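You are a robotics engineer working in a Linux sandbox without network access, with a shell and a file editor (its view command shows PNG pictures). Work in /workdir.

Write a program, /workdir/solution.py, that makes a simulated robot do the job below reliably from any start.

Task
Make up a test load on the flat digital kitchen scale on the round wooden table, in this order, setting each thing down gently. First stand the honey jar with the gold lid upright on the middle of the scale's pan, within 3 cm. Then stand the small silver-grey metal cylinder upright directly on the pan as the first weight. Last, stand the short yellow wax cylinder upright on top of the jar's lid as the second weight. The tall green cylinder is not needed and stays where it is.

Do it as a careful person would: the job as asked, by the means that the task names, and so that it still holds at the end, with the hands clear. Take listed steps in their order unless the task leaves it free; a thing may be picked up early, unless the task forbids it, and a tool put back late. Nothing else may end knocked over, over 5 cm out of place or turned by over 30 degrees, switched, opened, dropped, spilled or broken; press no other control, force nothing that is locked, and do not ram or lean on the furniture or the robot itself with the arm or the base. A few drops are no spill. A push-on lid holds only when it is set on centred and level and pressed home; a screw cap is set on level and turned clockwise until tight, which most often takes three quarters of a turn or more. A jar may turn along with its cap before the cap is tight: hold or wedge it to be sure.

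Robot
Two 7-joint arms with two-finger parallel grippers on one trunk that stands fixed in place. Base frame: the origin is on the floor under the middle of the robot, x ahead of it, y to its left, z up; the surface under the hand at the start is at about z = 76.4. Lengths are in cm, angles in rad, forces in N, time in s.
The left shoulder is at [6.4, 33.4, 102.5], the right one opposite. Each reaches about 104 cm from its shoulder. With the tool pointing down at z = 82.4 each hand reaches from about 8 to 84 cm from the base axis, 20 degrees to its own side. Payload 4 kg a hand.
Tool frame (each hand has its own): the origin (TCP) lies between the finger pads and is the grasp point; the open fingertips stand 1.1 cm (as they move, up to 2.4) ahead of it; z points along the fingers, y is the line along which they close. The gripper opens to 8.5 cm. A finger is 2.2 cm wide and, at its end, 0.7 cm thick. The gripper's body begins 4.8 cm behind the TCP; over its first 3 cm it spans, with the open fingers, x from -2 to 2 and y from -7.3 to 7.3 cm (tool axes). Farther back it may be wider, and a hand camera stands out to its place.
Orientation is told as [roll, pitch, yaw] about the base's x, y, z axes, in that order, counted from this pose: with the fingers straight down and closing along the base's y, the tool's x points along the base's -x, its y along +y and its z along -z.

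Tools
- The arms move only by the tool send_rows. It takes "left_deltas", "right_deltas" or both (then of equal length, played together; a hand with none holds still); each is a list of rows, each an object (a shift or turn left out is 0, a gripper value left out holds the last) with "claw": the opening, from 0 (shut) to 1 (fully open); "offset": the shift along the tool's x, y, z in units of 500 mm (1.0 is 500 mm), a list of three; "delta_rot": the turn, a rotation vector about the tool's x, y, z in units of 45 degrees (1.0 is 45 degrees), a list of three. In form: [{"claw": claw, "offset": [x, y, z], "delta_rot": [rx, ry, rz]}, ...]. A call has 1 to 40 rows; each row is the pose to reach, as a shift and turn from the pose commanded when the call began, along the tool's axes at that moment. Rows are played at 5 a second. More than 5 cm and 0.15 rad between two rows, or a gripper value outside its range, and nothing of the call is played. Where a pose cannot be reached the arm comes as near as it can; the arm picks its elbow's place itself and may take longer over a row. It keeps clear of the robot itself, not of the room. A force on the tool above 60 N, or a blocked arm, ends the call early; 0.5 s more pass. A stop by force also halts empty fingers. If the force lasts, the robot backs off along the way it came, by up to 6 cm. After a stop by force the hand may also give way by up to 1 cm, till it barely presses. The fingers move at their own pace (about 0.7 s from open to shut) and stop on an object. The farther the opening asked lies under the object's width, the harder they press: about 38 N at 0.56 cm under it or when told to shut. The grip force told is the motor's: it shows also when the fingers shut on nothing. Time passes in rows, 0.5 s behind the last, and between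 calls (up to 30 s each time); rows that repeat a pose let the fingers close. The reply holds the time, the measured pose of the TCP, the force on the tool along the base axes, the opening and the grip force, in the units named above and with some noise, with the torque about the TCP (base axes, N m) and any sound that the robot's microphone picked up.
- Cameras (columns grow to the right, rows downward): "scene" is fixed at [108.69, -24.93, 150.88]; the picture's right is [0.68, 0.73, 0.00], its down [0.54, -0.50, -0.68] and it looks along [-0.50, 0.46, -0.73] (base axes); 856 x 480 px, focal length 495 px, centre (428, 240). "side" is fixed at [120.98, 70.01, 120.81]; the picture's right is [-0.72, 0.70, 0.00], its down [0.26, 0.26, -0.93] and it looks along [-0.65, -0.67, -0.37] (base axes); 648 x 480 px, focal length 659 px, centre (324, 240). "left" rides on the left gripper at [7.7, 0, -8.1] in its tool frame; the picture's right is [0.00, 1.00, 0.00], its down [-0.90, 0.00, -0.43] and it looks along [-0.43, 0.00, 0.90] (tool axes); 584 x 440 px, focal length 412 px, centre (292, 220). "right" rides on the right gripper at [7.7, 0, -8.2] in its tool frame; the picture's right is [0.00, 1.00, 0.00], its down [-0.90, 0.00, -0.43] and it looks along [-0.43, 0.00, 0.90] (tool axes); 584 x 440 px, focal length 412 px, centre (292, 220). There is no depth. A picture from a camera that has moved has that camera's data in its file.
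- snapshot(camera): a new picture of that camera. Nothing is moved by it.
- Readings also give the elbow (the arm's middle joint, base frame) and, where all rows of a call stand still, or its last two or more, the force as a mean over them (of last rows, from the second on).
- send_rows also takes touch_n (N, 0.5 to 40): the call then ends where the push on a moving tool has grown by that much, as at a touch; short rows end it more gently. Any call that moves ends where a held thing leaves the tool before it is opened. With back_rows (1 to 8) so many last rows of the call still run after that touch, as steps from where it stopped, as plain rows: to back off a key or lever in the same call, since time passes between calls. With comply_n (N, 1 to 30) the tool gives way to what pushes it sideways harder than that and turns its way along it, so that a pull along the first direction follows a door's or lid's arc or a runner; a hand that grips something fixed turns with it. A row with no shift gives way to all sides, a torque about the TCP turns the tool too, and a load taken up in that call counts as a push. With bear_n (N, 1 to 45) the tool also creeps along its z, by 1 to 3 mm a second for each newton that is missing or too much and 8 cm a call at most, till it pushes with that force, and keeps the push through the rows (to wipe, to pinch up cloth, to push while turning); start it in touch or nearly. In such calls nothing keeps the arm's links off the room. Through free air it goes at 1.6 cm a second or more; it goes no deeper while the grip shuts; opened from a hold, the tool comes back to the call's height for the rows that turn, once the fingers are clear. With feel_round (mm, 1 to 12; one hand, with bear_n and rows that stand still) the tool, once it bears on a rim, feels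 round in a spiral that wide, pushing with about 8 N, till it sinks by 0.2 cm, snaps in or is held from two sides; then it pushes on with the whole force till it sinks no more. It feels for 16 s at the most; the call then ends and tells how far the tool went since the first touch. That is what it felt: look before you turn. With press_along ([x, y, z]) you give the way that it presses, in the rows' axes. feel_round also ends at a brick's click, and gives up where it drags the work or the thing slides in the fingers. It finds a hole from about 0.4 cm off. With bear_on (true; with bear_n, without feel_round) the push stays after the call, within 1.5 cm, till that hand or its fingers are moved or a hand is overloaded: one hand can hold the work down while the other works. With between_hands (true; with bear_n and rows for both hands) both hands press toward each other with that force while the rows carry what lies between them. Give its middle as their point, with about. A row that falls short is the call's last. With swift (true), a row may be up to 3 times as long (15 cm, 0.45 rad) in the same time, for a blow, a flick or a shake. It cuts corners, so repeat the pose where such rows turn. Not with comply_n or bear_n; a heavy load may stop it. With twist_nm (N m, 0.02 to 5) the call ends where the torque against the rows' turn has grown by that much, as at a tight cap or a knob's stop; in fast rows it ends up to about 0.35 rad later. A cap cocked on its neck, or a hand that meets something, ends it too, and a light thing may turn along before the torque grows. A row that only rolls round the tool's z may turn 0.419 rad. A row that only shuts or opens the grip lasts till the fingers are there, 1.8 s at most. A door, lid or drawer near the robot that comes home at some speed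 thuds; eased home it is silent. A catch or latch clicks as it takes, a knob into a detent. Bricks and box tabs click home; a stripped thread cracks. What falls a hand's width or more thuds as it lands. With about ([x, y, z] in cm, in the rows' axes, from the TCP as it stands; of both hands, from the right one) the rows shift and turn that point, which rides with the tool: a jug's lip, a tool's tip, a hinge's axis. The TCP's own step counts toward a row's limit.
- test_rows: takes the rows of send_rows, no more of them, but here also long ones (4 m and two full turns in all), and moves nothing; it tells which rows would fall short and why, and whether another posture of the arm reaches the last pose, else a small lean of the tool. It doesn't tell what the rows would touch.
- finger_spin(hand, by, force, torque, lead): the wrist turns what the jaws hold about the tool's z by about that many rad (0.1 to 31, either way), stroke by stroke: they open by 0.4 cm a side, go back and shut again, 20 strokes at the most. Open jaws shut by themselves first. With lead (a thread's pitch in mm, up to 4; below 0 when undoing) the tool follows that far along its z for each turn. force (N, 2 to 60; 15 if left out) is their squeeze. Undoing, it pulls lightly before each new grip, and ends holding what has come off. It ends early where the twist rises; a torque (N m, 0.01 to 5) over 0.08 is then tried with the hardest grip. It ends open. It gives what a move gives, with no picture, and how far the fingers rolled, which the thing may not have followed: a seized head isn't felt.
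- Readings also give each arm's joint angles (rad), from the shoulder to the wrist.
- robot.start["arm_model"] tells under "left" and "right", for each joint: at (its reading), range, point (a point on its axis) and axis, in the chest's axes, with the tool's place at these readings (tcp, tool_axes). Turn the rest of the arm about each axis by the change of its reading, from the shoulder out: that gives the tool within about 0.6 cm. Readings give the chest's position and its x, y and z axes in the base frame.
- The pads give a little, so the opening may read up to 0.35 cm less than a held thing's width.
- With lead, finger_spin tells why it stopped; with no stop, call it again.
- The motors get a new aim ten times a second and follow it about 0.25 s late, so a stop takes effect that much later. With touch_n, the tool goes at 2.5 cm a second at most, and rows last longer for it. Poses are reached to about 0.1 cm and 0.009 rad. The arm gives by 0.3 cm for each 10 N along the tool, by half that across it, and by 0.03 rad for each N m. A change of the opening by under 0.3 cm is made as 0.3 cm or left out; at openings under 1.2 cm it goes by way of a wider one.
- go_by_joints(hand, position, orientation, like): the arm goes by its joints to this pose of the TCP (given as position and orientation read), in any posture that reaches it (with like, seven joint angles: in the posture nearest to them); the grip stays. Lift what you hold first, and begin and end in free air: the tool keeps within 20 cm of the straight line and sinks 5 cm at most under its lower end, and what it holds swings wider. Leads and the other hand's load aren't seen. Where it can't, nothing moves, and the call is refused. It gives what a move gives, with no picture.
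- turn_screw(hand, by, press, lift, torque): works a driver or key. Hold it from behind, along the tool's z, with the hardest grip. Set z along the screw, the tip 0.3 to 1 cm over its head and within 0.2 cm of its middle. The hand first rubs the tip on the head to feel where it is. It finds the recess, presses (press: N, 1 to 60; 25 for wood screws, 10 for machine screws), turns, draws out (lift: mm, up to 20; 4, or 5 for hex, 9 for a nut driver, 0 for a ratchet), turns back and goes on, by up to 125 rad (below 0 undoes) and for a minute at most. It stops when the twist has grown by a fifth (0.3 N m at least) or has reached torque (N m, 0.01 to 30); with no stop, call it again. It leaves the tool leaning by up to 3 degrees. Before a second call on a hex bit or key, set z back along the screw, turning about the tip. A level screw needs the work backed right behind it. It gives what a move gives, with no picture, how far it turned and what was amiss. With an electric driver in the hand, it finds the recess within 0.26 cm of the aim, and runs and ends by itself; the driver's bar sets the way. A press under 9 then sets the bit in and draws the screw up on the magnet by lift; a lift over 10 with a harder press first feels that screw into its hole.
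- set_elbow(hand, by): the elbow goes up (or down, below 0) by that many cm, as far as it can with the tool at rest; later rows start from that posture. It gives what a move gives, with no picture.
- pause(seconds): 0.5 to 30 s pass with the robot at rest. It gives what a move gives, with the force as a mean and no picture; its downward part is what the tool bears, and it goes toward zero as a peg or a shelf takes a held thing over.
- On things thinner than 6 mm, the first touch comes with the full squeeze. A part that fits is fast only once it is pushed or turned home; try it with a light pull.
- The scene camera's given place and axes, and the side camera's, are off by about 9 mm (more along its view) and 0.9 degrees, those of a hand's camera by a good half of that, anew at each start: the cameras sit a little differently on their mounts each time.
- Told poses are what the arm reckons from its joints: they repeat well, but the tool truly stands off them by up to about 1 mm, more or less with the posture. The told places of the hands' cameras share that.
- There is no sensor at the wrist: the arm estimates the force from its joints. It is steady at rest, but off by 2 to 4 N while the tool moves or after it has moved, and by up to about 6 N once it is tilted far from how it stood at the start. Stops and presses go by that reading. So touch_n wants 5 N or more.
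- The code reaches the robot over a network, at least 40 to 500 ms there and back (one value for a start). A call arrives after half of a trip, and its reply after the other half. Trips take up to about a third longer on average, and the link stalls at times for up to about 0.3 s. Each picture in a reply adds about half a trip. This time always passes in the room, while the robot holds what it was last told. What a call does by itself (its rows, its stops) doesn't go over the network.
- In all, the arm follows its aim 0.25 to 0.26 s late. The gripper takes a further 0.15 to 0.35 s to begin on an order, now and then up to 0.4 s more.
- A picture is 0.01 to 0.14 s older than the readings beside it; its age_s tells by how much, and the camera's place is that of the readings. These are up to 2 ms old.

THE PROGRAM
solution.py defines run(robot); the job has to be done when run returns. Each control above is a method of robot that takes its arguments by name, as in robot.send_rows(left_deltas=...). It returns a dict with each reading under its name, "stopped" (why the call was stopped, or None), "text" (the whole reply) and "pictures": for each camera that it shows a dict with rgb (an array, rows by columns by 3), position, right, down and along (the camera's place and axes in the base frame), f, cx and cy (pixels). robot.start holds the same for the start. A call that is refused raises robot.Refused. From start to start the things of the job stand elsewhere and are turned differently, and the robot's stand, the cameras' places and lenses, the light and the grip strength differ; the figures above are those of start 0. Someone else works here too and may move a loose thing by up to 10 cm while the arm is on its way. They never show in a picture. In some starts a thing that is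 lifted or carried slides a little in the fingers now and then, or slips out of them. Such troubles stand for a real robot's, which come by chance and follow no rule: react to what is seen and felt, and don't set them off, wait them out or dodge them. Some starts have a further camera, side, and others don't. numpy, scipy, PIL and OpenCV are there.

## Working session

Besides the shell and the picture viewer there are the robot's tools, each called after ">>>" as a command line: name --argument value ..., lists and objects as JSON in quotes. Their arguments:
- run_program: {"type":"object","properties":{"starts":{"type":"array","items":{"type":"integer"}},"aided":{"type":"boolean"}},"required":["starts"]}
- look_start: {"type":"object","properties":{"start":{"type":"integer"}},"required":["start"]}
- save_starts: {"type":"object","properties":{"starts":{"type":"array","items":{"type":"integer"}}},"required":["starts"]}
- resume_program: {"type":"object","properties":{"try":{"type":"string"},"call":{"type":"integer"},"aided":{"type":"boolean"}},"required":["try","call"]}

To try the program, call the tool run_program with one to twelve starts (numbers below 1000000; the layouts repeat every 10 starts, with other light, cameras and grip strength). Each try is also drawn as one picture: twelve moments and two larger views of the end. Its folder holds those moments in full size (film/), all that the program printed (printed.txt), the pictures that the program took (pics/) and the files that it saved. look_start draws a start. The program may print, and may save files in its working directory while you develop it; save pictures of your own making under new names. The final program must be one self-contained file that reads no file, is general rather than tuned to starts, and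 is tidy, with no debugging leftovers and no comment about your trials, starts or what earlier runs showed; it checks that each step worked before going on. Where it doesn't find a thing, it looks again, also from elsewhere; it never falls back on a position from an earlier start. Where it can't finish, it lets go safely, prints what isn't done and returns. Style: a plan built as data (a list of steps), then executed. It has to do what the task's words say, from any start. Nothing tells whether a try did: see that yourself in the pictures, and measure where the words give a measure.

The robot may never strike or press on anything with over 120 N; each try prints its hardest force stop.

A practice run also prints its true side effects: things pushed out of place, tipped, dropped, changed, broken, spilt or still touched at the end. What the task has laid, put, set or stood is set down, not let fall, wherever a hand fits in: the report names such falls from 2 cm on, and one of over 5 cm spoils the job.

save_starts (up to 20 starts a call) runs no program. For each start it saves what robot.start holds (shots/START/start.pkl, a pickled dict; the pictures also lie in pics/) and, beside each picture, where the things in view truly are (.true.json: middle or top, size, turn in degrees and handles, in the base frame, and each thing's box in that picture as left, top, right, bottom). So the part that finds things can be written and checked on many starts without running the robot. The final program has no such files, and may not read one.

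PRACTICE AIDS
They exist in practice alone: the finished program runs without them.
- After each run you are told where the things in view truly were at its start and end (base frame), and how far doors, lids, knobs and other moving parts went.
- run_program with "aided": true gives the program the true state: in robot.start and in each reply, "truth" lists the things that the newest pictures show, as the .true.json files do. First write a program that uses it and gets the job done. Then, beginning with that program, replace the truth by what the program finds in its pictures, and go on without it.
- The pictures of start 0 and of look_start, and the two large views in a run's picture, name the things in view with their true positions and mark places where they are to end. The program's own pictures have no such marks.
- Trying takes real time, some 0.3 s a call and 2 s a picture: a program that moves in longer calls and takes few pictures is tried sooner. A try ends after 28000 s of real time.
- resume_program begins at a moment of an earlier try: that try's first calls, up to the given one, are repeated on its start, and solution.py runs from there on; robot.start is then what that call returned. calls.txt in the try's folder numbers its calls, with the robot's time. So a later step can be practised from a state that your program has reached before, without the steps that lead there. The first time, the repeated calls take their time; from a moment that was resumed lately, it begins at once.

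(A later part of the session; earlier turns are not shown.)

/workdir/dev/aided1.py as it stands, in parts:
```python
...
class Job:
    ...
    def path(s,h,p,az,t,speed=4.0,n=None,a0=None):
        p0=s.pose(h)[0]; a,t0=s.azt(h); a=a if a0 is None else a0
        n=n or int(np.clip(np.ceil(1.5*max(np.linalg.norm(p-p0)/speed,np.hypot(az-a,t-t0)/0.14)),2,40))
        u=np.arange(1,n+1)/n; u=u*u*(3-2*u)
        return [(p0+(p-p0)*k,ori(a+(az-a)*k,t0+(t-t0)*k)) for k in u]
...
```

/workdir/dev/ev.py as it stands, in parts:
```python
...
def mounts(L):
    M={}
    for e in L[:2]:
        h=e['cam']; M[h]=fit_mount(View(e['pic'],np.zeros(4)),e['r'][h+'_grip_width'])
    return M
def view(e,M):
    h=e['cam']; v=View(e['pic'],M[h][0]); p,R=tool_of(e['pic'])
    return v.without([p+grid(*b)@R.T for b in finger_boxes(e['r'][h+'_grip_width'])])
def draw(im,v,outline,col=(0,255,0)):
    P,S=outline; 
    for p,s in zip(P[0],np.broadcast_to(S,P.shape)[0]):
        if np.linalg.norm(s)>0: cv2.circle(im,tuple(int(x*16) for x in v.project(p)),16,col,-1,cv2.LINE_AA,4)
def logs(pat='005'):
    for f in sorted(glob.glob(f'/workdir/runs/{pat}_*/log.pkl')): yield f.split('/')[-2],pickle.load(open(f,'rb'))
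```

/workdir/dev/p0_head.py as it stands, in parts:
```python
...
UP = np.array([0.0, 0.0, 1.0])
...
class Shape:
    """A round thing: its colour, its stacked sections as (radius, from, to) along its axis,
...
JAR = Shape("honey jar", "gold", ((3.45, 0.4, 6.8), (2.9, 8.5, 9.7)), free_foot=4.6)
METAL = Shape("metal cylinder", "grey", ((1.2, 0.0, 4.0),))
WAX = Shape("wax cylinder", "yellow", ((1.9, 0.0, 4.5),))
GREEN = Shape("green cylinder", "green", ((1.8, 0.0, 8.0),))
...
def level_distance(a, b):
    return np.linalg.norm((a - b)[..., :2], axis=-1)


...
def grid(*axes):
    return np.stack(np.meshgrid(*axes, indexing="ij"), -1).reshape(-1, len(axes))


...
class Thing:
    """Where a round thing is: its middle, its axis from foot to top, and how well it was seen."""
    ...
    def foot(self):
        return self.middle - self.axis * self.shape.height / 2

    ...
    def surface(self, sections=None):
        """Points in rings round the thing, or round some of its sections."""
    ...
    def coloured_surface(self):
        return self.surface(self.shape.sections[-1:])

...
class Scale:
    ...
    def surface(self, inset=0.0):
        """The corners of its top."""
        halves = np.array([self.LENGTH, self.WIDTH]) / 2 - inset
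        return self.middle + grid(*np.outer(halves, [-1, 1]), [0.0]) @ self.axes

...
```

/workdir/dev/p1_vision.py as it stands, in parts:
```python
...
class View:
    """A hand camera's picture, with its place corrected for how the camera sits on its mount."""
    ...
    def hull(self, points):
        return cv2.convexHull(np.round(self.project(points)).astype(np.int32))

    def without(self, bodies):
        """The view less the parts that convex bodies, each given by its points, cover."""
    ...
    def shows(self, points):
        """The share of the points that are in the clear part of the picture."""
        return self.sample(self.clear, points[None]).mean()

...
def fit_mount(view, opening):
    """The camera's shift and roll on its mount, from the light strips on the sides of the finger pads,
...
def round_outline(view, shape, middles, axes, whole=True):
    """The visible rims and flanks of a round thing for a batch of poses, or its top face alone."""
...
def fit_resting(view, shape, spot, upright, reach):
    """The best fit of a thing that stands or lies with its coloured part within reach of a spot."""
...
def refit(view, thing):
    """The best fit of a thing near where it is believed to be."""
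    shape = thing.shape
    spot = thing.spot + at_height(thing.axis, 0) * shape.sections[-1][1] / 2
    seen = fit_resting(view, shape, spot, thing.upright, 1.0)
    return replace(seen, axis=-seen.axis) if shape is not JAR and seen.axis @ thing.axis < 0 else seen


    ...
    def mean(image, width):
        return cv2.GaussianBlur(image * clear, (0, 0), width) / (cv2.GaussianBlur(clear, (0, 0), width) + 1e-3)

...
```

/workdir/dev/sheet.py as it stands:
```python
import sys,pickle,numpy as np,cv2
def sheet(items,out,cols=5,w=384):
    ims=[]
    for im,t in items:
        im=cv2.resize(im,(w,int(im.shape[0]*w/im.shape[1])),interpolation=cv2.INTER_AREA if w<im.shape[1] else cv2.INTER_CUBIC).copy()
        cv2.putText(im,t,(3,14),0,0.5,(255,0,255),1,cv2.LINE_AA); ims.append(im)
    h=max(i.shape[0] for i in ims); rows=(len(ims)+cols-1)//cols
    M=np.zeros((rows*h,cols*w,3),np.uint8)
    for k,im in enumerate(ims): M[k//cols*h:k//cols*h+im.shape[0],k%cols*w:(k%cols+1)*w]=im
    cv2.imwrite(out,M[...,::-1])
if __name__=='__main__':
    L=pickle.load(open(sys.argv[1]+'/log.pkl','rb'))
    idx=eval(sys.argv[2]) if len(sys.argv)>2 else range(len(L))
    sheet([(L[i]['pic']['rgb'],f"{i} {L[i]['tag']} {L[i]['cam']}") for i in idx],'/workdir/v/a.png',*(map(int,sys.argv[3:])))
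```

```bash
cd /workdir; cut -c1-190 runs/006_start6/out.txt | head -150; echo; cut -c1-150 runs/006_start3/out.txt | head -50;  tail -8 runs/006_start3/out.txt
```

```text
  #1    8.3 travel<calibrate                 l n=38 p=[45.03, 48.01, 112.04] F=[-0.1, -1.1, -0.2] w=5.44 q=[-0.5, 0.1, -0.2, 1.5, 0.0, 1.3, 0.1] 
  #2    9.2 grip<calibrate                   l n=1 p=[45.01, 48.0, 112.02] F=[-0.1, -1.2, -0.1] w=5.44 q=[-0.5, 0.1, -0.2, 1.5, 0.0, 1.3, 0.1] 
  #3 PIC0 calibrate left jar=[68.2, 25.7, 81.2] t0 pan=[61.8, 8.8, 78.2] tNone metal=[57.2, -25.9, 78.4] t0 wax=[76.8, 7.1, 78.6] t0
      mount [ 0.338 -0.442  0.387 -0.007] q=0.93
  #4   18.3 travel<calibrate                 r n=39 p=[44.98, -47.94, 111.99] F=[-1.1, 3.5, -1.7] w=5.44 q=[-0.2, 0.1, 0.2, 1.5, -0.0, 1.3, 0.1] 
  #5   19.2 grip<calibrate                   r n=1 p=[44.98, -47.93, 112.0] F=[-1.1, 3.6, -1.8] w=5.44 q=[-0.2, 0.1, 0.2, 1.5, -0.0, 1.3, 0.1] 
  #6 PIC1 calibrate right 
      mount [-0.29  -0.101  0.57  -0.006] q=0.94
  #7   22.9 travel<look_at<find_missing      l n=12 p=[50.82, 20.89, 115.53] F=[1.5, -0.4, 0.5] w=8.51 q=[-0.2, 0.1, -0.4, 1.6, 0.0, 1.1, -0.0] 
  #8 PIC2 look<look_at<find_missing left green=[78.0, 21.8, 80.4] t0
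      table [79.22460079 -0.39000626 76.4       ]
      scale (array([61.45,  8.82, 78.2 ]), np.float64(0.004), np.float64(0.98))
      search honey jar (array([67.92, 25.67, 81.25]), array([0., 0., 1.]), np.float64(1.0))
      search metal cylinder None
  #9   29.0 travel<look_at<find              l n=9 p=[73.14, 26.87, 114.74] F=[1.9, 0.4, 0.8] w=8.51 q=[-0.1, 0.5, -0.4, 1.1, 0.2, 1.0, -0.1] 
  #10 PIC3 look<look_at<find left 
      search metal cylinder None
  #11   34.0 travel<park<take                 l n=14 p=[44.97, 48.09, 112.12] F=[-0.4, -0.9, 0.0] w=8.51 q=[-0.5, 0.1, -0.2, 1.5, 0.0, 1.3, 0.1] 
  #12   37.2 travel<look_at<find              r n=12 p=[50.8, -20.96, 115.67] F=[-1.0, -2.4, 0.4] w=8.51 q=[0.2, 0.0, -0.1, 1.6, 0.0, 1.1, 0.0] 
  #13 PIC4 look<look_at<find right 
      search metal cylinder (array([ 56.9 , -26.13,  78.4 ]), array([0., 0., 1.]), np.float64(1.0))
      search wax cylinder None
      search wax cylinder (array([76.49,  7.01, 78.65]), array([0., 0., 1.]), np.float64(1.0))
      search green cylinder (array([77.67, 21.75, 80.4 ]), array([0., 0., 1.]), np.float64(1.0))
Next: stand the honey jar on the middle of the pan
      plan 0.6s ('left', array([67.92, 25.67, 82.94, -0.12,  0.35]), 0, array([61.45,  8.82, 84.74, -0.42,  0.35]))
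  #14   44.3 travel<park<take                 r n=12 p=[45.02, -48.11, 111.89] F=[-1.7, 3.7, 0.6] w=8.51 q=[-0.2, 0.1, 0.2, 1.5, -0.0, 1.3, 0.1] 
  #15   47.4 travel<pick_up                   l n=12 p=[64.51, 25.9, 98.37] F=[0.2, -0.8, 0.8] w=8.51 q=[-0.1, 0.5, -0.4, 1.5, 0.2, 0.8, -0.2] 
  #16   50.5 pick_up                          l n=3 p=[64.43, 26.18, 92.33] F=[0.0, 0.0, 0.5] w=8.51 q=[-0.1, 0.6, -0.3, 1.6, 0.3, 0.7, -0.2] 
  #17 PIC5 look<pick_up left 
      refit honey jar [68.09 25.55 81.25] ax=[0. 0. 1.] q=1.00
      refit green cylinder [77.89 21.68 80.4 ] ax=[0. 0. 1.] q=0.71
  #18   54.0 pick_up                          l n=2 p=[66.63, 25.7, 87.27] F=[-0.1, -0.7, 0.2] w=8.51 q=[-0.1, 0.7, -0.3, 1.6, 0.3, 0.6, -0.3] 
  #19 PIC6 look<pick_up left 
      refit honey jar [68.09 25.63 81.25] ax=[0. 0. 1.] q=0.96
  #20   57.0 pick_up                          l n=2 p=[68.11, 25.67, 82.8] F=[0.2, -0.5, 0.2] w=8.51 q=[-0.0, 0.8, -0.2, 1.5, 0.3, 0.5, -0.3] 
  #21 PIC7 look<pick_up left 
      refit honey jar [68.04 25.58 81.25] ax=[0. 0. 1.] q=0.74
  #22   59.3 grip<pick_up                     l n=1 p=[68.12, 25.69, 82.89] F=[-0.3, -0.7, 0.3] w=6.88 q=[-0.0, 0.8, -0.2, 1.6, 0.3, 0.5, -0.3] 
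  #23   60.9 carry                            l n=4 p=[68.04, 25.69, 85.48] F=[0.6, -0.3, -5.1] w=6.8 q=[-0.0, 0.7, -0.3, 1.5, 0.3, 0.6, -0.2] 
  #24   65.3 carry                            l n=18 p=[56.98, 10.75, 88.77] F=[0.0, 0.3, -5.5] w=6.8 q=[0.2, 0.6, -0.3, 1.8, 0.4, 0.5, -0.3] 
  #25 PIC8 look<look_past_load left jar=[57.1, 10.8, 86.9] t0
  #26   67.3                                  l n=4 p=[61.4, 8.79, 88.62] F=[-0.6, -0.8, -4.0] w=6.8 q=[0.2, 0.7, -0.3, 1.6, 0.4, 0.6, -0.3] 
  #27 PIC9 look<look_past_load left jar=[61.5, 8.8, 86.8] t1
  #28   74.4 sink<set_down                    l n=34 p=[61.4, 8.87, 84.83] F=[-0.5, -0.2, -1.1] w=6.8 q=[0.2, 0.7, -0.3, 1.6, 0.4, 0.5, -0.3] stopped in row 30 (left hand): the force on the 
  #29   76.0 grip<let_go<set_down             l n=1 p=[61.42, 8.85, 84.85] F=[0.3, -0.6, 0.8] w=8.51 q=[0.2, 0.7, -0.3, 1.6, 0.4, 0.5, -0.3] 
  #30   78.3 let_go<set_down                  l n=8 p=[58.97, 10.02, 92.37] F=[-0.2, -0.2, -0.6] w=8.51 q=[0.2, 0.6, -0.4, 1.6, 0.3, 0.7, -0.3] 
  #31   79.6 travel<look_at<inspect           l n=3 p=[58.93, 9.98, 98.43] F=[0.0, -1.1, 0.6] w=8.51 q=[0.1, 0.5, -0.4, 1.5, 0.3, 0.8, -0.2] 
  #32   81.2 travel<look_at<inspect           l n=4 p=[55.49, 11.47, 104.73] F=[0.3, 1.0, 0.4] w=8.51 q=[0.0, 0.2, -0.4, 1.8, 0.2, 0.6, -0.2] 
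  #33 PIC10 look<look_at<inspect left jar=[61.5, 8.9, 83.0] t0
      refit wax cylinder [76.49  7.08 78.65] ax=[0. 0. 1.] q=1.00
      refit green cylinder [77.72 21.69 80.4 ] ax=[0. 0. 1.] q=1.00
      refit honey jar [61.36  8.8  83.05] ax=[0. 0. 1.] q=0.93
      rescale (array([61.57,  8.79, 78.2 ]), np.float64(1.0))
Next: stand the metal cylinder on the pan
      plan 1.4s ('right', array([ 56.9 , -26.13,  79.77,   0.14,   0.17]), 0, array([57.07,  4.3 , 81.57,  0.64,  0.17]))
  #34   87.1 travel<park<take                 l n=16 p=[45.11, 48.01, 112.01] F=[-0.1, -0.9, -0.3] w=8.51 q=[-0.4, 0.1, -0.1, 1.5, -0.0, 1.3, 0.1] 
  #35   90.0 travel<pick_up                   r n=11 p=[55.21, -26.22, 98.42] F=[-0.6, 1.3, 0.1] w=4.39 q=[0.1, 0.4, 0.0, 1.6, -0.0, 1.0, 0.0] 
  #36   94.3 pick_up                          r n=3 p=[55.15, -26.43, 89.59] F=[-0.1, 0.9, -0.2] w=4.39 q=[0.1, 0.5, -0.0, 1.8, -0.0, 0.7, 0.0] 
  #37 PIC11 look<pick_up right 
      refit metal cylinder [ 57.1  -26.04  78.4 ] ax=[0. 0. 1.] q=1.00
  #38   97.7 pick_up                          r n=2 p=[56.39, -26.21, 84.19] F=[-1.0, -1.2, 2.5] w=4.39 q=[0.1, 0.6, 0.0, 1.8, -0.0, 0.6, 0.0] 
  #39 PIC12 look<pick_up right 
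      refit metal cylinder [ 57.17 -26.03  78.4 ] ax=[0. 0. 1.] q=0.99
  #40  100.6 pick_up                          r n=2 p=[57.15, -26.03, 79.78] F=[0.9, 0.3, 0.5] w=4.39 q=[0.1, 0.7, -0.0, 1.8, -0.0, 0.5, 0.0] 
  #41 PIC13 look<pick_up right 
      refit metal cylinder [ 57.27 -26.    78.4 ] ax=[0. 0. 1.] q=0.96
  #42  102.5 grip<pick_up                     r n=1 p=[57.17, -26.03, 79.8] F=[1.0, 0.5, 0.7] w=2.36 q=[0.1, 0.7, -0.0, 1.8, -0.0, 0.5, 0.0] 
  #43  104.3 carry                            r n=5 p=[57.18, -25.99, 82.75] F=[1.7, 0.8, -2.3] w=2.36 q=[0.1, 0.6, 0.0, 1.8, -0.0, 0.6, 0.0] 
  #44  110.1 carry                            r n=25 p=[52.96, 1.36, 85.63] F=[-1.4, -0.8, -0.6] w=2.36 q=[0.6, 0.7, -0.1, 1.5, 0.1, 0.8, -0.1] 
  #45 PIC14 look<look_past_load right metal=[53.0, 1.4, 84.1] t0
  #46  112.1                                  r n=4 p=[57.05, 4.23, 85.55] F=[-0.4, 1.1, -0.3] w=2.36 q=[0.6, 0.8, -0.1, 1.3, 0.1, 0.9, -0.0] 
  #47 PIC15 look<look_past_load right metal=[57.1, 4.3, 84.1] t0
      refit honey jar [61.47  8.73 83.05] ax=[0. 0. 1.] q=1.00
  #48  119.3 sink<set_down                    r n=35 p=[57.12, 4.28, 81.7] F=[-0.1, -0.6, -0.1] w=2.36 q=[0.6, 0.9, -0.1, 1.3, 0.1, 0.8, -0.0] stopped in row 30 (right hand): the force on th
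  #49  120.7 grip<let_go<set_down             r n=1 p=[57.12, 4.28, 81.7] F=[-0.2, -0.5, 0.0] w=4.39 q=[0.6, 0.9, -0.1, 1.3, 0.1, 0.8, -0.0] 
  #50  123.0 let_go<set_down                  r n=8 p=[56.0, 3.41, 89.59] F=[1.2, -0.4, -0.7] w=4.39 q=[0.6, 0.7, -0.1, 1.3, 0.1, 0.9, -0.0] 
  #51  124.5 travel<look_at<inspect           r n=3 p=[55.95, 3.48, 98.37] F=[0.8, 0.3, -0.3] w=4.39 q=[0.6, 0.7, -0.1, 1.1, 0.1, 1.2, -0.0] 
  #52  126.6 travel<look_at<inspect           r n=7 p=[54.04, 3.1, 103.72] F=[-1.6, -0.8, -0.6] w=8.51 q=[0.6, 0.3, -0.1, 1.8, 0.1, 0.3, -0.1] 
  #53 PIC16 look<look_at<inspect right metal=[57.1, 4.3, 80.2] t0
      refit wax cylinder [76.54  6.82 78.65] ax=[0. 0. 1.] q=1.00
      refit green cylinder [77.59 21.3  80.4 ] ax=[0. 0. 1.] q=1.00
      refit honey jar [61.51  8.64 83.05] ax=[0. 0. 1.] q=0.90
      refit metal cylinder [56.9   4.03 80.2 ] ax=[0. 0. 1.] q=1.00
      rescale (array([61.68,  8.6 , 78.2 ]), np.float64(0.9))
Next: stand the wax cylinder on the jar's lid
      plan 0.2s ('left', array([76.54,  6.82, 79.73, -0.57,  0.35]), 0, array([61.51,  8.64, 91.23, -0.42,  0.35]))
  #54  132.4 travel<park<take                 r n=22 p=[45.0, -48.01, 112.15] F=[-0.8, 2.4, 0.6] w=8.51 q=[-0.0, 0.1, 0.4, 1.5, -0.1, 1.3, 0.1] 
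  #55  137.2 travel<pick_up                   l n=20 p=[73.61, 8.59, 98.38] F=[0.1, 0.3, 0.2] w=5.83 q=[0.2, 0.8, -0.3, 0.9, 0.2, 1.1, 0.2] 
  #56  141.6 pick_up                          l n=4 p=[73.68, 8.69, 89.09] F=[0.7, 0.5, 0.9] w=5.83 q=[0.2, 0.9, -0.3, 1.1, 0.2, 0.9, 0.1] 
  #57 PIC17 look<pick_up left 
      refit wax cylinder [76.73  7.05 78.65] ax=[0. 0. 1.] q=1.00
  #58  144.9 pick_up                          l n=2 p=[75.45, 7.93, 83.9] F=[0.5, -0.7, 0.1] w=5.83 q=[0.2, 1.0, -0.3, 1.0, 0.2, 0.8, 0.2] 
  #59 PIC18 look<pick_up left 
      refit wax cylinder [76.79  7.03 78.65] ax=[0. 0. 1.] q=1.00
  #60  148.0 pick_up                          l n=2 p=[76.87, 6.99, 79.77] F=[-0.8, 0.3, 0.3] w=5.83 q=[0.2, 1.1, -0.3, 1.0, 0.2, 0.8, 0.1] 
  #61 PIC19 look<pick_up left 
      refit wax cylinder [76.77  7.06 78.65] ax=[0. 0. 1.] q=1.00
  #62  150.5 grip<pick_up                     l n=1 p=[76.85, 7.01, 79.83] F=[-0.9, 0.4, 0.2] w=3.76 q=[0.2, 1.1, -0.3, 1.0, 0.2, 0.8, 0.1] 
  #63  152.7 carry                            l n=7 p=[76.84, 7.03, 84.31] F=[0.0, -0.6, -0.7] w=3.76 q=[0.2, 1.0, -0.3, 0.9, 0.2, 0.9, 0.1] 
  #64  161.2 carry                            l n=39 p=[56.97, 10.49, 95.27] F=[-0.3, -0.4, -0.2] w=3.76 q=[0.3, 0.5, -0.2, 1.7, 0.2, 0.7, -0.1] 
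  #65 PIC20 look<look_past_load left wax=[56.9, 10.5, 93.3] t0
      refit honey jar [61.45  8.77 83.05] ax=[0. 0. 1.] q=0.89
      refit metal cylinder [57.    4.28 80.2 ] ax=[0. 0. 1.] q=1.00
      rescale (array([61.54,  8.8 , 78.2 ]), np.float64(0.97))
  #66  163.2                                  l n=4 p=[61.45, 8.84, 95.19] F=[-1.2, 0.1, -0.4] w=3.76 q=[0.3, 0.6, -0.2, 1.5, 0.2, 0.8, -0.1] 
  #67 PIC21 look<look_past_load left wax=[61.4, 8.9, 93.2] t0
      rescale (array([61.55,  8.82, 78.2 ]), np.float64(1.0))
  #68  168.8 sink<set_down                    l n=35 p=[61.45, 8.86, 92.39] F=[0.3, -0.1, 1.8] w=3.76 q=[0.3, 0.6, -0.2, 1.5, 0.2, 0.7, -0.1] stopped in row 22 (left hand): the force on the 
  #69  169.9 set_down                         l n=2 p=[61.42, 8.82, 92.98] F=[-0.4, 0.8, -0.3] w=3.76 q=[0.3, 0.6, -0.2, 1.5, 0.2, 0.7, -0.1] 
  #70  172.2 sink<set_down                    l n=20 p=[61.42, 8.81, 92.38] F=[-1.1, -0.2, 1.4] w=3.76 q=[0.3, 0.6, -0.2, 1.5, 0.2, 0.7, -0.1] stopped in row 8 (left hand): the force on the 
  #71  173.5 grip<let_go<set_down             l n=1 p=[61.42, 8.81, 92.38] F=[-1.2, -0.2, 0.8] w=5.83 q=[0.3, 0.6, -0.2, 1.5, 0.2, 0.7, -0.1] 
  #72  175.9 let_go<set_down                  l n=8 p=[58.93, 10.03, 99.9] F=[-0.1, -0.8, 0.5] w=5.83 q=[0.2, 0.5, -0.2, 1.5, 0.1, 0.8, -0.1] 
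  #73  177.4 travel<look_at<inspect           l n=4 p=[55.59, 11.38, 104.81] F=[1.6, -0.4, 0.3] w=8.51 q=[0.2, 0.2, -0.2, 1.8, 0.1, 0.6, -0.1] 
  #74 PIC22 look<look_at<inspect left wax=[61.4, 8.9, 90.4] t0
      refit green cylinder [77.73 21.7  80.4 ] ax=[0. 0. 1.] q=1.00
      refit honey jar [60.76  8.86 83.05] ax=[0. 0. 1.] q=0.79
      refit metal cylinder [56.89  4.27 80.2 ] ax=[0. 0. 1.] q=1.00
      refit wax cylinder [61.39  8.97 90.15] ax=[0. 0. 1.] q=0.73
      rescale (array([61.57,  8.8 , 78.2 ]), np.float64(1.0))
  #75  181.8 travel<park<<module>             l n=16 p=[45.21, 48.1, 111.85] F=[-0.1, -1.7, 0.2] w=8.51 q=[-0.3, 0.1, 0.1, 1.5, -0.0, 1.3, 0.1] 

  #1    6.8 travel<calibrate                 l n=31 p=[44.99, 47.99, 111.95] F=[2.2, 1.9, 2.4] w=5.45 q=[-0.6, 0.1, -0.2, 1.5, 0.0, 1.3, 0.0] 
  #2    7.7 grip<calibrate                   l n=1 p=[44.98, 48.0, 111.96] F=[2.2, 1.9, 2.5] w=5.45 q=[-0.6, 0.1, -0.2, 1.5, 0.0, 1.3, 0.0] 
  #3 PIC0 calibrate left jar=[94.1, 27.4, 81.2] t0 pan=[74.6, 0.0, 78.2] tNone metal=[72.4, -38.9, 78.4] t0 wax=[66.2, -27.5, 78.6] t0
      mount [-0.44  -0.308  0.37  -0.011] q=0.91
  #4   16.6 travel<calibrate                 r n=39 p=[44.95, -48.02, 112.03] F=[-0.2, 1.1, 1.2] w=5.45 q=[-0.4, 0.1, 0.0, 1.5, -0.0, 1.3, 0.1] 
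  #5   17.4 grip<calibrate                   r n=1 p=[44.95, -48.01, 112.02] F=[-0.2, 1.2, 1.3] w=5.45 q=[-0.4, 0.1, 0.0, 1.5, -0.0, 1.3, 0.1] 
  #6 PIC1 calibrate right 
      mount [-0.166  0.161 -0.343 -0.004] q=0.85
  #7   20.9 travel<look_at<find_missing      l n=12 p=[50.55, 20.87, 115.76] F=[1.9, 1.9, 1.2] w=8.53 q=[-0.2, 0.1, -0.5, 1.6, 0.0, 1.1, -0.0] 
  #8 PIC2 look<look_at<find_missing left 
      table [73.88880627 -0.7926633  76.4       ]
      scale (array([74.16, -0.22, 78.2 ]), np.float64(-0.006), np.float64(0.95))
      search honey jar None
  #9   26.3 travel<look_at<find              l n=9 p=[73.11, 26.87, 114.78] F=[0.9, 1.5, 0.7] w=8.53 q=[-0.2, 0.5, -0.5, 1.1, 0.3, 1.0, -0.2] 
  #10 PIC3 look<look_at<find left green=[90.8, 13.0, 80.4] t0
      search honey jar (array([93.92, 27.19, 81.25]), array([0., 0., 1.]), np.float64(1.0))
      search metal cylinder None
      search metal cylinder None
  #11   33.2 travel<park<take                 l n=14 p=[44.98, 48.04, 111.93] F=[1.4, 1.2, 0.7] w=8.53 q=[-0.6, 0.1, -0.3, 1.5, 0.0, 1.3, 0.0] 
  #12   36.2 travel<look_at<find              r n=12 p=[50.6, -20.86, 115.7] F=[-1.7, 0.4, 3.4] w=8.53 q=[0.0, 0.0, -0.3, 1.6, 0.0, 1.1, 0.0] 
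  #13 PIC4 look<look_at<find right 
      search metal cylinder (array([ 71.92, -38.63,  78.4 ]), array([0., 0., 1.]), np.float64(1.0))
      search wax cylinder None
      search wax cylinder (array([92.36, 27.13, 88.35]), array([0., 0., 1.]), np.float64(0.71))
  #14   43.0 travel<look_at<find              r n=20 p=[82.53, 20.22, 101.51] F=[-0.9, 1.7, 2.4] w=8.53 q=[0.5, 1.1, -0.3, 0.7, 0.4, 0.4, -0.2] 
  #15 PIC5 look<look_at<find right 
      search wax cylinder (array([92.44, 26.71, 88.  ]), array([-0.62,  0.79,  0.  ]), np.float64(0.73))
      search green cylinder None
      search green cylinder (array([90.48, 12.77, 80.4 ]), array([0., 0., 1.]), np.float64(1.0))
Next: stand the honey jar on the middle of the pan
      plan 0.0s None
      plan 0.0s None
      plan 0.0s None
Trouble: no grip is free on the honey jar
  #16   51.0 travel<park<take                 r n=30 p=[44.73, -47.92, 111.8] F=[-0.4, 0.8, 2.2] w=8.53 q=[-0.3, 0.1, 0.1, 1.5, -0.0, 1.3, 0.1] 
  #17   55.2 travel<look_at<find              l n=17 p=[86.09, 27.49, 106.9] F=[1.6, 2.8, 0.1] w=8.53 q=[-0.0, 0.9, -0.4, 0.6, 0.3, 1.1, -0.1] 
  #18 PIC6 look<look_at<find left 
      search honey jar None
  #19   59.4 travel<look_at<find              l n=13 p=[50.59, 21.05, 115.56] F=[1.2, 0.0, 0.3] w=8.53 q=[-0.3, 0.1, -0.6, 1.6, 0.0, 1.1, -0.0] 
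  #20 PIC7 look<look_at<find left 
      search honey jar None
  #21   63.5 travel<look_at<find              l n=9 p=[73.3, 26.73, 114.62] F=[0.2, 1.4, 0.3] w=8.53 q=[-0.2, 0.5, -0.5, 1.1, 0.3, 1.0, -0.2] 
  #22 PIC8 look<look_at<find left 
      search honey jar None
  #23   68.5 travel<park<take                 l n=14 p=[44.89, 47.95, 112.09] F=[1.8, 1.7, 0.6] w=8.53 q=[-0.6, 0.1, -0.3, 1.5, 0.0, 1.3, 0.1] 
  #24   71.7 travel<look_at<find              r n=12 p=[50.71, -20.85, 115.58] F=[0.5, -0.9, 2.0] w=8.53 q=[0.1, 0.0, -0.2, 1.6, 0.0, 1.1, 0.0] 
  #25 PIC9 look<look_at<find right 
      search honey jar None
  #26   75.1 travel<look_at<find              r n=9 p=[73.26, -26.98, 114.79] F=[-1.6, 1.2, 2.6] w=8.53 q=[0.0, 0.5, -0.1, 1.1, 0.0, 1.0, -0.0] 
  #27 PIC10 look<look_at<find right 
  #56  133.4 travel<look_at<find              r n=7 p=[80.49, -41.62, 101.81] F=[-0.6, 1.1, 1.9] w=8.53 q=[-0.1, 0.8, 0.0, 0.8, -0.0, 1.1, 0.0] 
  #57 PIC24 look<look_at<find right 
      search honey jar None
Not found: the honey jar
  #58  137.3 travel<park<<module>             r n=13 p=[45.02, -47.91, 112.01] F=[1.0, 0.6, 1.5] w=8.53 q=[-0.3, 0.1, 0.1, 1.5, -0.0, 1.3, 0.1] 
Not done: stand the honey jar on the middle of the pan
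Not done: stand the metal cylinder on the pan
Not done: stand the wax cylinder on the jar's lid
```

```bash
cd /workdir; cat >> dev/ev.py <<'E'

def load(run):
    L=pickle.load(open(f'/workdir/runs/{run}/log.pkl','rb')); M={}
    for e in L:
        if e['tag'].startswith('calibrate'):
            m=fit_mount(View(e['pic'],np.zeros(4)),e['r'][e['cam']+'_grip_width'])
            if m[1]>M.get(e['cam'],(0,0))[1]: M[e['cam']]=m
    return L,(M or mounts(L))
KEY={JAR:'jar',METAL:'metal',WAX:'wax',GREEN:'green'}
def true_thing(sh,t): return Thing(sh,np.array(t['centre'])+[0,0,.05*(sh is JAR)],UP)
E
python3 - <<'E'
import sys; sys.path.insert(0,'dev')
from ev import *
items=[]
L,M=load('006_start6'); e=L[22]; v=view(e,M); im=np.array(e['pic']['rgb']).copy(); items.append((im[100:330,140:446].copy(),'raw'))
for sh in (JAR,WAX):
    t=true_thing(sh,e['known'][KEY[sh]]); draw(im,v,round_outline(v,sh,t.middle[None],t.axis[None],sh is not JAR))
items.append((im[100:330,140:446],'true'))
L,M=load('006_start3'); items+=[(L[5]['pic']['rgb'][100:330,140:446],'5'),(L[6]['pic']['rgb'],'6')]
sheet(items,'v/a.png',2,760)
E
```

```text
(no output)
```

View /workdir/v/a.png

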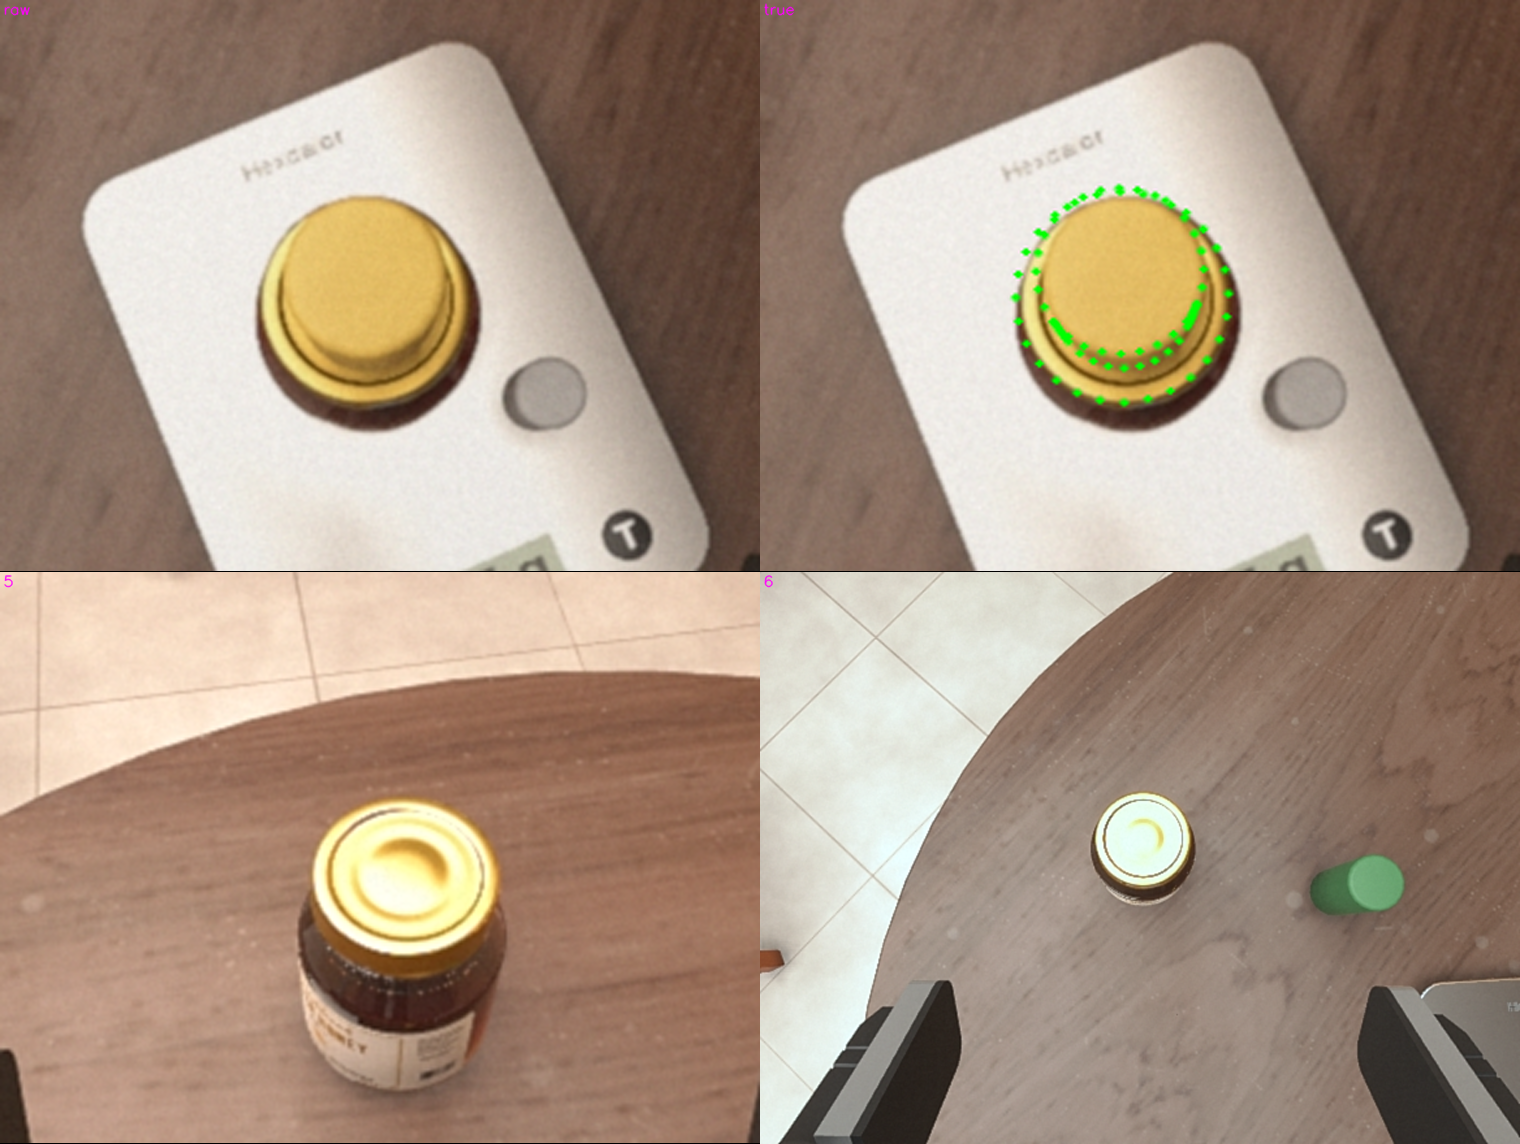

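```bash
cd /workdir/dev; cat > t16.py <<'E'
from ev import *
import ev
def clutter(v,th):
    inner=th.middle+0.8*(th.surface()-th.middle)
    m=cv2.fillConvexPoly(np.zeros_like(v.clear),v.hull(inner),1)*v.clear>0
    g=cv2.GaussianBlur(v.tones[...,0],(0,0),1.0); lap=np.abs(g-cv2.GaussianBlur(g,(0,0),2.5))
    return lap[m].mean(), np.percentile(lap[m],75)
res={}
runs=[n for n,_ in logs()]+['006_start3','006_start6']
for n in runs:
    L,M=load(n)
    for i,e in enumerate(L):
        if e['cam'] not in M or e['tag'].split()[0] in('grip','lift','carry','lower','open','shut','calibrate') or 'load' in e['tag']: continue
        v=view(e,M); K=e['known']
        for sh in (METAL,WAX,GREEN):
            t=K.get(KEY[sh])
            if not t or t['tilt']>5: continue
            th=true_thing(sh,t)
            if v.shows(th.surface())<.8: continue
            f=refit(v,th)
            if f.quality<.5: continue
            res.setdefault((KEY[sh],'lid' if th.foot[2]>85 else 'pan' if th.foot[2]>77.5 else 'table'),[]).append((*clutter(v,f),f.quality))
        if 'jar' in K and K.get('wax',{'centre':[0,0,0]})['centre'][2]<85:
            j=true_thing(JAR,K['jar'])
            if v.shows(j.surface())>.8:
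                for up in (True,False):
                    f=fit_resting(v,WAX,j.top,up,2.0)
                    if f.quality>.45: res.setdefault(('FALSE wax',up),[]).append((*clutter(v,f),f.quality))
        if 'pan' in K:
            for dx in (-10.4,7.5):
                s=np.array(K['pan']['top'])+[dx,0,0]
                if v.shows(s+grid([-1,1],[-3,3],[0]))>.9:
                    f=fit_resting(v,METAL,s,False,2.0)
                    if f.quality>.5: res.setdefault(('FALSE metal',dx),[]).append((*clutter(v,f),f.quality))
for k,r in sorted(res.items(),key=str):
    r=np.array(r); print(k,len(r),'mean',np.percentile(r[:,0],[0,10,50,90,100]).round(3),'p75',np.percentile(r[:,1],[0,10,50,90,100]).round(3),'q',np.percentile(r[:,2],[0,50,100]).round(2))
E
cat > t17.py <<'E'
from ev import *
import ev
res={}
ro=ev.round_outline
runs=[n for n,_ in logs()]+['006_start3','006_start6']
for n in runs:
    L,M=load(n)
    for i,e in enumerate(L):
        w=e['tag'].split()[0]
        if e['cam'] not in M or w in('grip','lift','carry','open','shut','calibrate') or 'load' in e['tag'] or e['tag'] in('lower jar','lower wax') or 'jar' not in e['known']: continue
        v=view(e,M); K=e['known']; th=true_thing(JAR,K['jar'])
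        if K.get('wax',{'centre':[0,0,0]})['centre'][2]>85: v=v.without([true_thing(WAX,K['wax']).surface()]); w='waxon'
        if v.shows(th.coloured_surface())<0.4: continue
        for mode in ('top',(2.9,8.5,9.7),(2.95,8.6,9.7),(2.95,8.8,9.7),(3.0,8.6,9.6)):
            if mode=='top': ev.round_outline=ro
            else:
                LID=Shape('l','gold',(mode,))
                ev.round_outline=lambda vv,sh,m,a,whole=True: ro(vv,LID,m+a*(LID.height-JAR.height)/2,a,True)
            f=refit(v,replace(th,middle=th.middle+[.4,-.3,0]))
            res.setdefault((w[:10],str(mode)),[]).append((level_distance(f.middle,th.middle),f.quality))
for k,r in sorted(res.items()):
    r=np.array(r); print(k,len(r),'err',np.percentile(r[:,0],[50,90,100]).round(2),'q',np.percentile(r[:,1],[0,10,50]).round(2))
E
(python3 t16.py > o16 &  python3 t17.py > o17; wait); cat o16 o17
```

```text
('FALSE metal', -10.4) 74 mean [0.038 0.062 0.082 0.108 0.165] p75 [0.043 0.091 0.128 0.156 0.239] q [0.53 0.8  0.92]
('FALSE metal', 7.5) 39 mean [0.003 0.018 0.03  0.044 0.05 ] p75 [0.001 0.022 0.04  0.064 0.085] q [0.5  0.59 0.73]
('FALSE wax', False) 83 mean [0.018 0.024 0.038 0.059 0.089] p75 [0.015 0.021 0.04  0.079 0.142] q [0.46 0.64 0.85]
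('FALSE wax', True) 85 mean [0.006 0.016 0.025 0.06  0.108] p75 [0.005 0.018 0.028 0.077 0.159] q [0.47 0.74 1.  ]
('green', 'table') 52 mean [0.009 0.015 0.023 0.032 0.044] p75 [0.008 0.018 0.03  0.045 0.067] q [0.95 1.   1.  ]
('metal', 'pan') 33 mean [0.007 0.009 0.029 0.053 0.061] p75 [0.009 0.012 0.034 0.08  0.097] q [0.77 0.98 1.  ]
('metal', 'table') 73 mean [0.005 0.009 0.04  0.074 0.093] p75 [0.007 0.011 0.064 0.114 0.156] q [0.76 1.   1.  ]
('wax', 'lid') 15 mean [0.002 0.002 0.004 0.036 0.057] p75 [0.002 0.002 0.005 0.054 0.089] q [0.59 0.79 0.93]
('wax', 'table') 76 mean [0.001 0.004 0.017 0.037 0.05 ] p75 [0.002 0.005 0.019 0.057 0.083] q [0.97 1.   1.  ]
('back', '(2.9, 8.5, 9.7)') 20 err [0.16 0.89 0.91] q [0.82 0.88 1.  ]
('back', '(2.95, 8.6, 9.7)') 20 err [0.15 0.86 0.97] q [0.71 0.91 1.  ]
('back', '(2.95, 8.8, 9.7)') 20 err [0.15 0.87 0.98] q [0.71 0.91 1.  ]
('back', '(3.0, 8.6, 9.6)') 20 err [0.13 0.81 0.92] q [0.75 0.83 1.  ]
('back', 'top') 20 err [0.16 0.42 0.92] q [0.77 0.84 1.  ]
('down', '(2.9, 8.5, 9.7)') 12 err [0.27 0.59 0.61] q [0.65 0.69 0.78]
('down', '(2.95, 8.6, 9.7)') 12 err [0.37 0.67 0.72] q [0.65 0.76 0.9 ]
('down', '(2.95, 8.8, 9.7)') 12 err [0.33 0.67 0.72] q [0.65 0.71 0.94]
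('down', '(3.0, 8.6, 9.6)') 12 err [0.39 0.67 0.74] q [0.72 0.76 0.89]
('down', 'top') 12 err [0.25 0.29 0.57] q [0.61 0.64 0.78]
('hover', '(2.9, 8.5, 9.7)') 12 err [0.11 0.18 0.21] q [0.96 1.   1.  ]
('hover', '(2.95, 8.6, 9.7)') 12 err [0.11 0.2  0.27] q [0.91 1.   1.  ]
('hover', '(2.95, 8.8, 9.7)') 12 err [0.11 0.2  0.27] q [0.89 1.   1.  ]
('hover', '(3.0, 8.6, 9.6)') 12 err [0.11 0.16 0.24] q [0.8  0.97 1.  ]
('hover', 'top') 12 err [0.11 0.19 0.21] q [0.96 1.   1.  ]
('look<look_', '(2.9, 8.5, 9.7)') 11 err [0.27 0.38 0.45] q [0.76 0.77 0.91]
('look<look_', '(2.95, 8.6, 9.7)') 11 err [0.28 0.4  0.47] q [0.66 0.69 0.79]
('look<look_', '(2.95, 8.8, 9.7)') 11 err [0.27 0.38 0.47] q [0.67 0.71 0.8 ]
('look<look_', '(3.0, 8.6, 9.6)') 11 err [0.32 0.44 0.64] q [0.51 0.53 0.64]
('look<look_', 'top') 11 err [0.27 0.39 0.46] q [0.9  0.93 1.  ]
('look<pick_', '(2.9, 8.5, 9.7)') 3 err [0.18 0.53 0.61] q [0.8  0.84 1.  ]
('look<pick_', '(2.95, 8.6, 9.7)') 3 err [0.16 0.57 0.67] q [0.89 0.9  0.98]
('look<pick_', '(2.95, 8.8, 9.7)') 3 err [0.16 0.54 0.63] q [0.79 0.84 1.  ]
('look<pick_', '(3.0, 8.6, 9.6)') 3 err [0.13 0.61 0.72] q [0.8  0.82 0.9 ]
('look<pick_', 'top') 3 err [0.18 0.44 0.5 ] q [0.67 0.73 0.96]
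('lost', '(2.9, 8.5, 9.7)') 8 err [0.37 0.56 0.57] q [0.66 0.67 0.86]
('lost', '(2.95, 8.6, 9.7)') 8 err [0.24 0.85 1.54] q [0.54 0.71 0.93]
('lost', '(2.95, 8.8, 9.7)') 8 err [0.24 0.59 0.71] q [0.63 0.74 0.93]
('lost', '(3.0, 8.6, 9.6)') 8 err [0.22 0.72 1.53] q [0.53 0.71 1.  ]
('lost', 'top') 8 err [0.37 0.57 0.61] q [0.66 0.72 0.87]
('lower', '(2.9, 8.5, 9.7)') 11 err [0.18 0.29 0.3 ] q [0.63 0.68 0.94]
('lower', '(2.95, 8.6, 9.7)') 11 err [0.18 0.25 0.38] q [0.62 0.65 0.95]
('lower', '(2.95, 8.8, 9.7)') 11 err [0.18 0.25 0.38] q [0.62 0.65 0.95]
('lower', '(3.0, 8.6, 9.6)') 11 err [0.17 0.21 0.38] q [0.65 0.68 0.95]
('lower', 'top') 11 err [0.18 0.29 0.3 ] q [0.63 0.68 0.94]
('over', '(2.9, 8.5, 9.7)') 19 err [0.18 0.46 1.6 ] q [0.63 0.77 1.  ]
('over', '(2.95, 8.6, 9.7)') 19 err [0.18 0.43 1.63] q [0.61 0.67 0.81]
('over', '(2.95, 8.8, 9.7)') 19 err [0.18 0.45 1.65] q [0.53 0.66 0.81]
('over', '(3.0, 8.6, 9.6)') 19 err [0.24 0.82 1.46] q [0.6  0.68 0.82]
('over', 'top') 19 err [0.18 0.45 0.6 ] q [0.86 0.9  1.  ]
('survey', '(2.9, 8.5, 9.7)') 16 err [0.26 0.38 0.58] q [0.72 0.77 0.82]
('survey', '(2.95, 8.6, 9.7)') 16 err [0.28 0.38 0.58] q [0.66 0.74 0.8 ]
('survey', '(2.95, 8.8, 9.7)') 16 err [0.29 0.39 0.58] q [0.6  0.71 0.82]
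('survey', '(3.0, 8.6, 9.6)') 16 err [0.29 0.44 0.63] q [0.59 0.61 0.72]
('survey', 'top') 16 err [0.27 0.37 0.57] q [0.82 0.92 1.  ]
('up', '(2.9, 8.5, 9.7)') 20 err [0.34 0.65 0.82] q [0.82 0.86 0.89]
('up', '(2.95, 8.6, 9.7)') 20 err [0.31 0.79 0.92] q [0.68 0.71 0.83]
('up', '(2.95, 8.8, 9.7)') 20 err [0.31 0.79 0.92] q [0.68 0.71 0.83]
('up', '(3.0, 8.6, 9.6)') 20 err [0.28 0.74 0.78] q [0.68 0.75 0.82]
('up', 'top') 20 err [0.34 0.54 0.79] q [0.82 0.84 0.89]
('waxon', '(2.9, 8.5, 9.7)') 15 err [0.16 0.58 0.8 ] q [0.78 0.82 0.92]
('waxon', '(2.95, 8.6, 9.7)') 15 err [0.1  0.52 0.73] q [0.82 0.85 0.93]
('waxon', '(2.95, 8.8, 9.7)') 15 err [0.1  0.52 0.73] q [0.82 0.85 0.93]
('waxon', '(3.0, 8.6, 9.6)') 15 err [0.13 0.61 0.66] q [0.67 0.72 0.89]
('waxon', 'top') 15 err [0.18 0.77 0.87] q [0.78 0.82 0.9 ]
```

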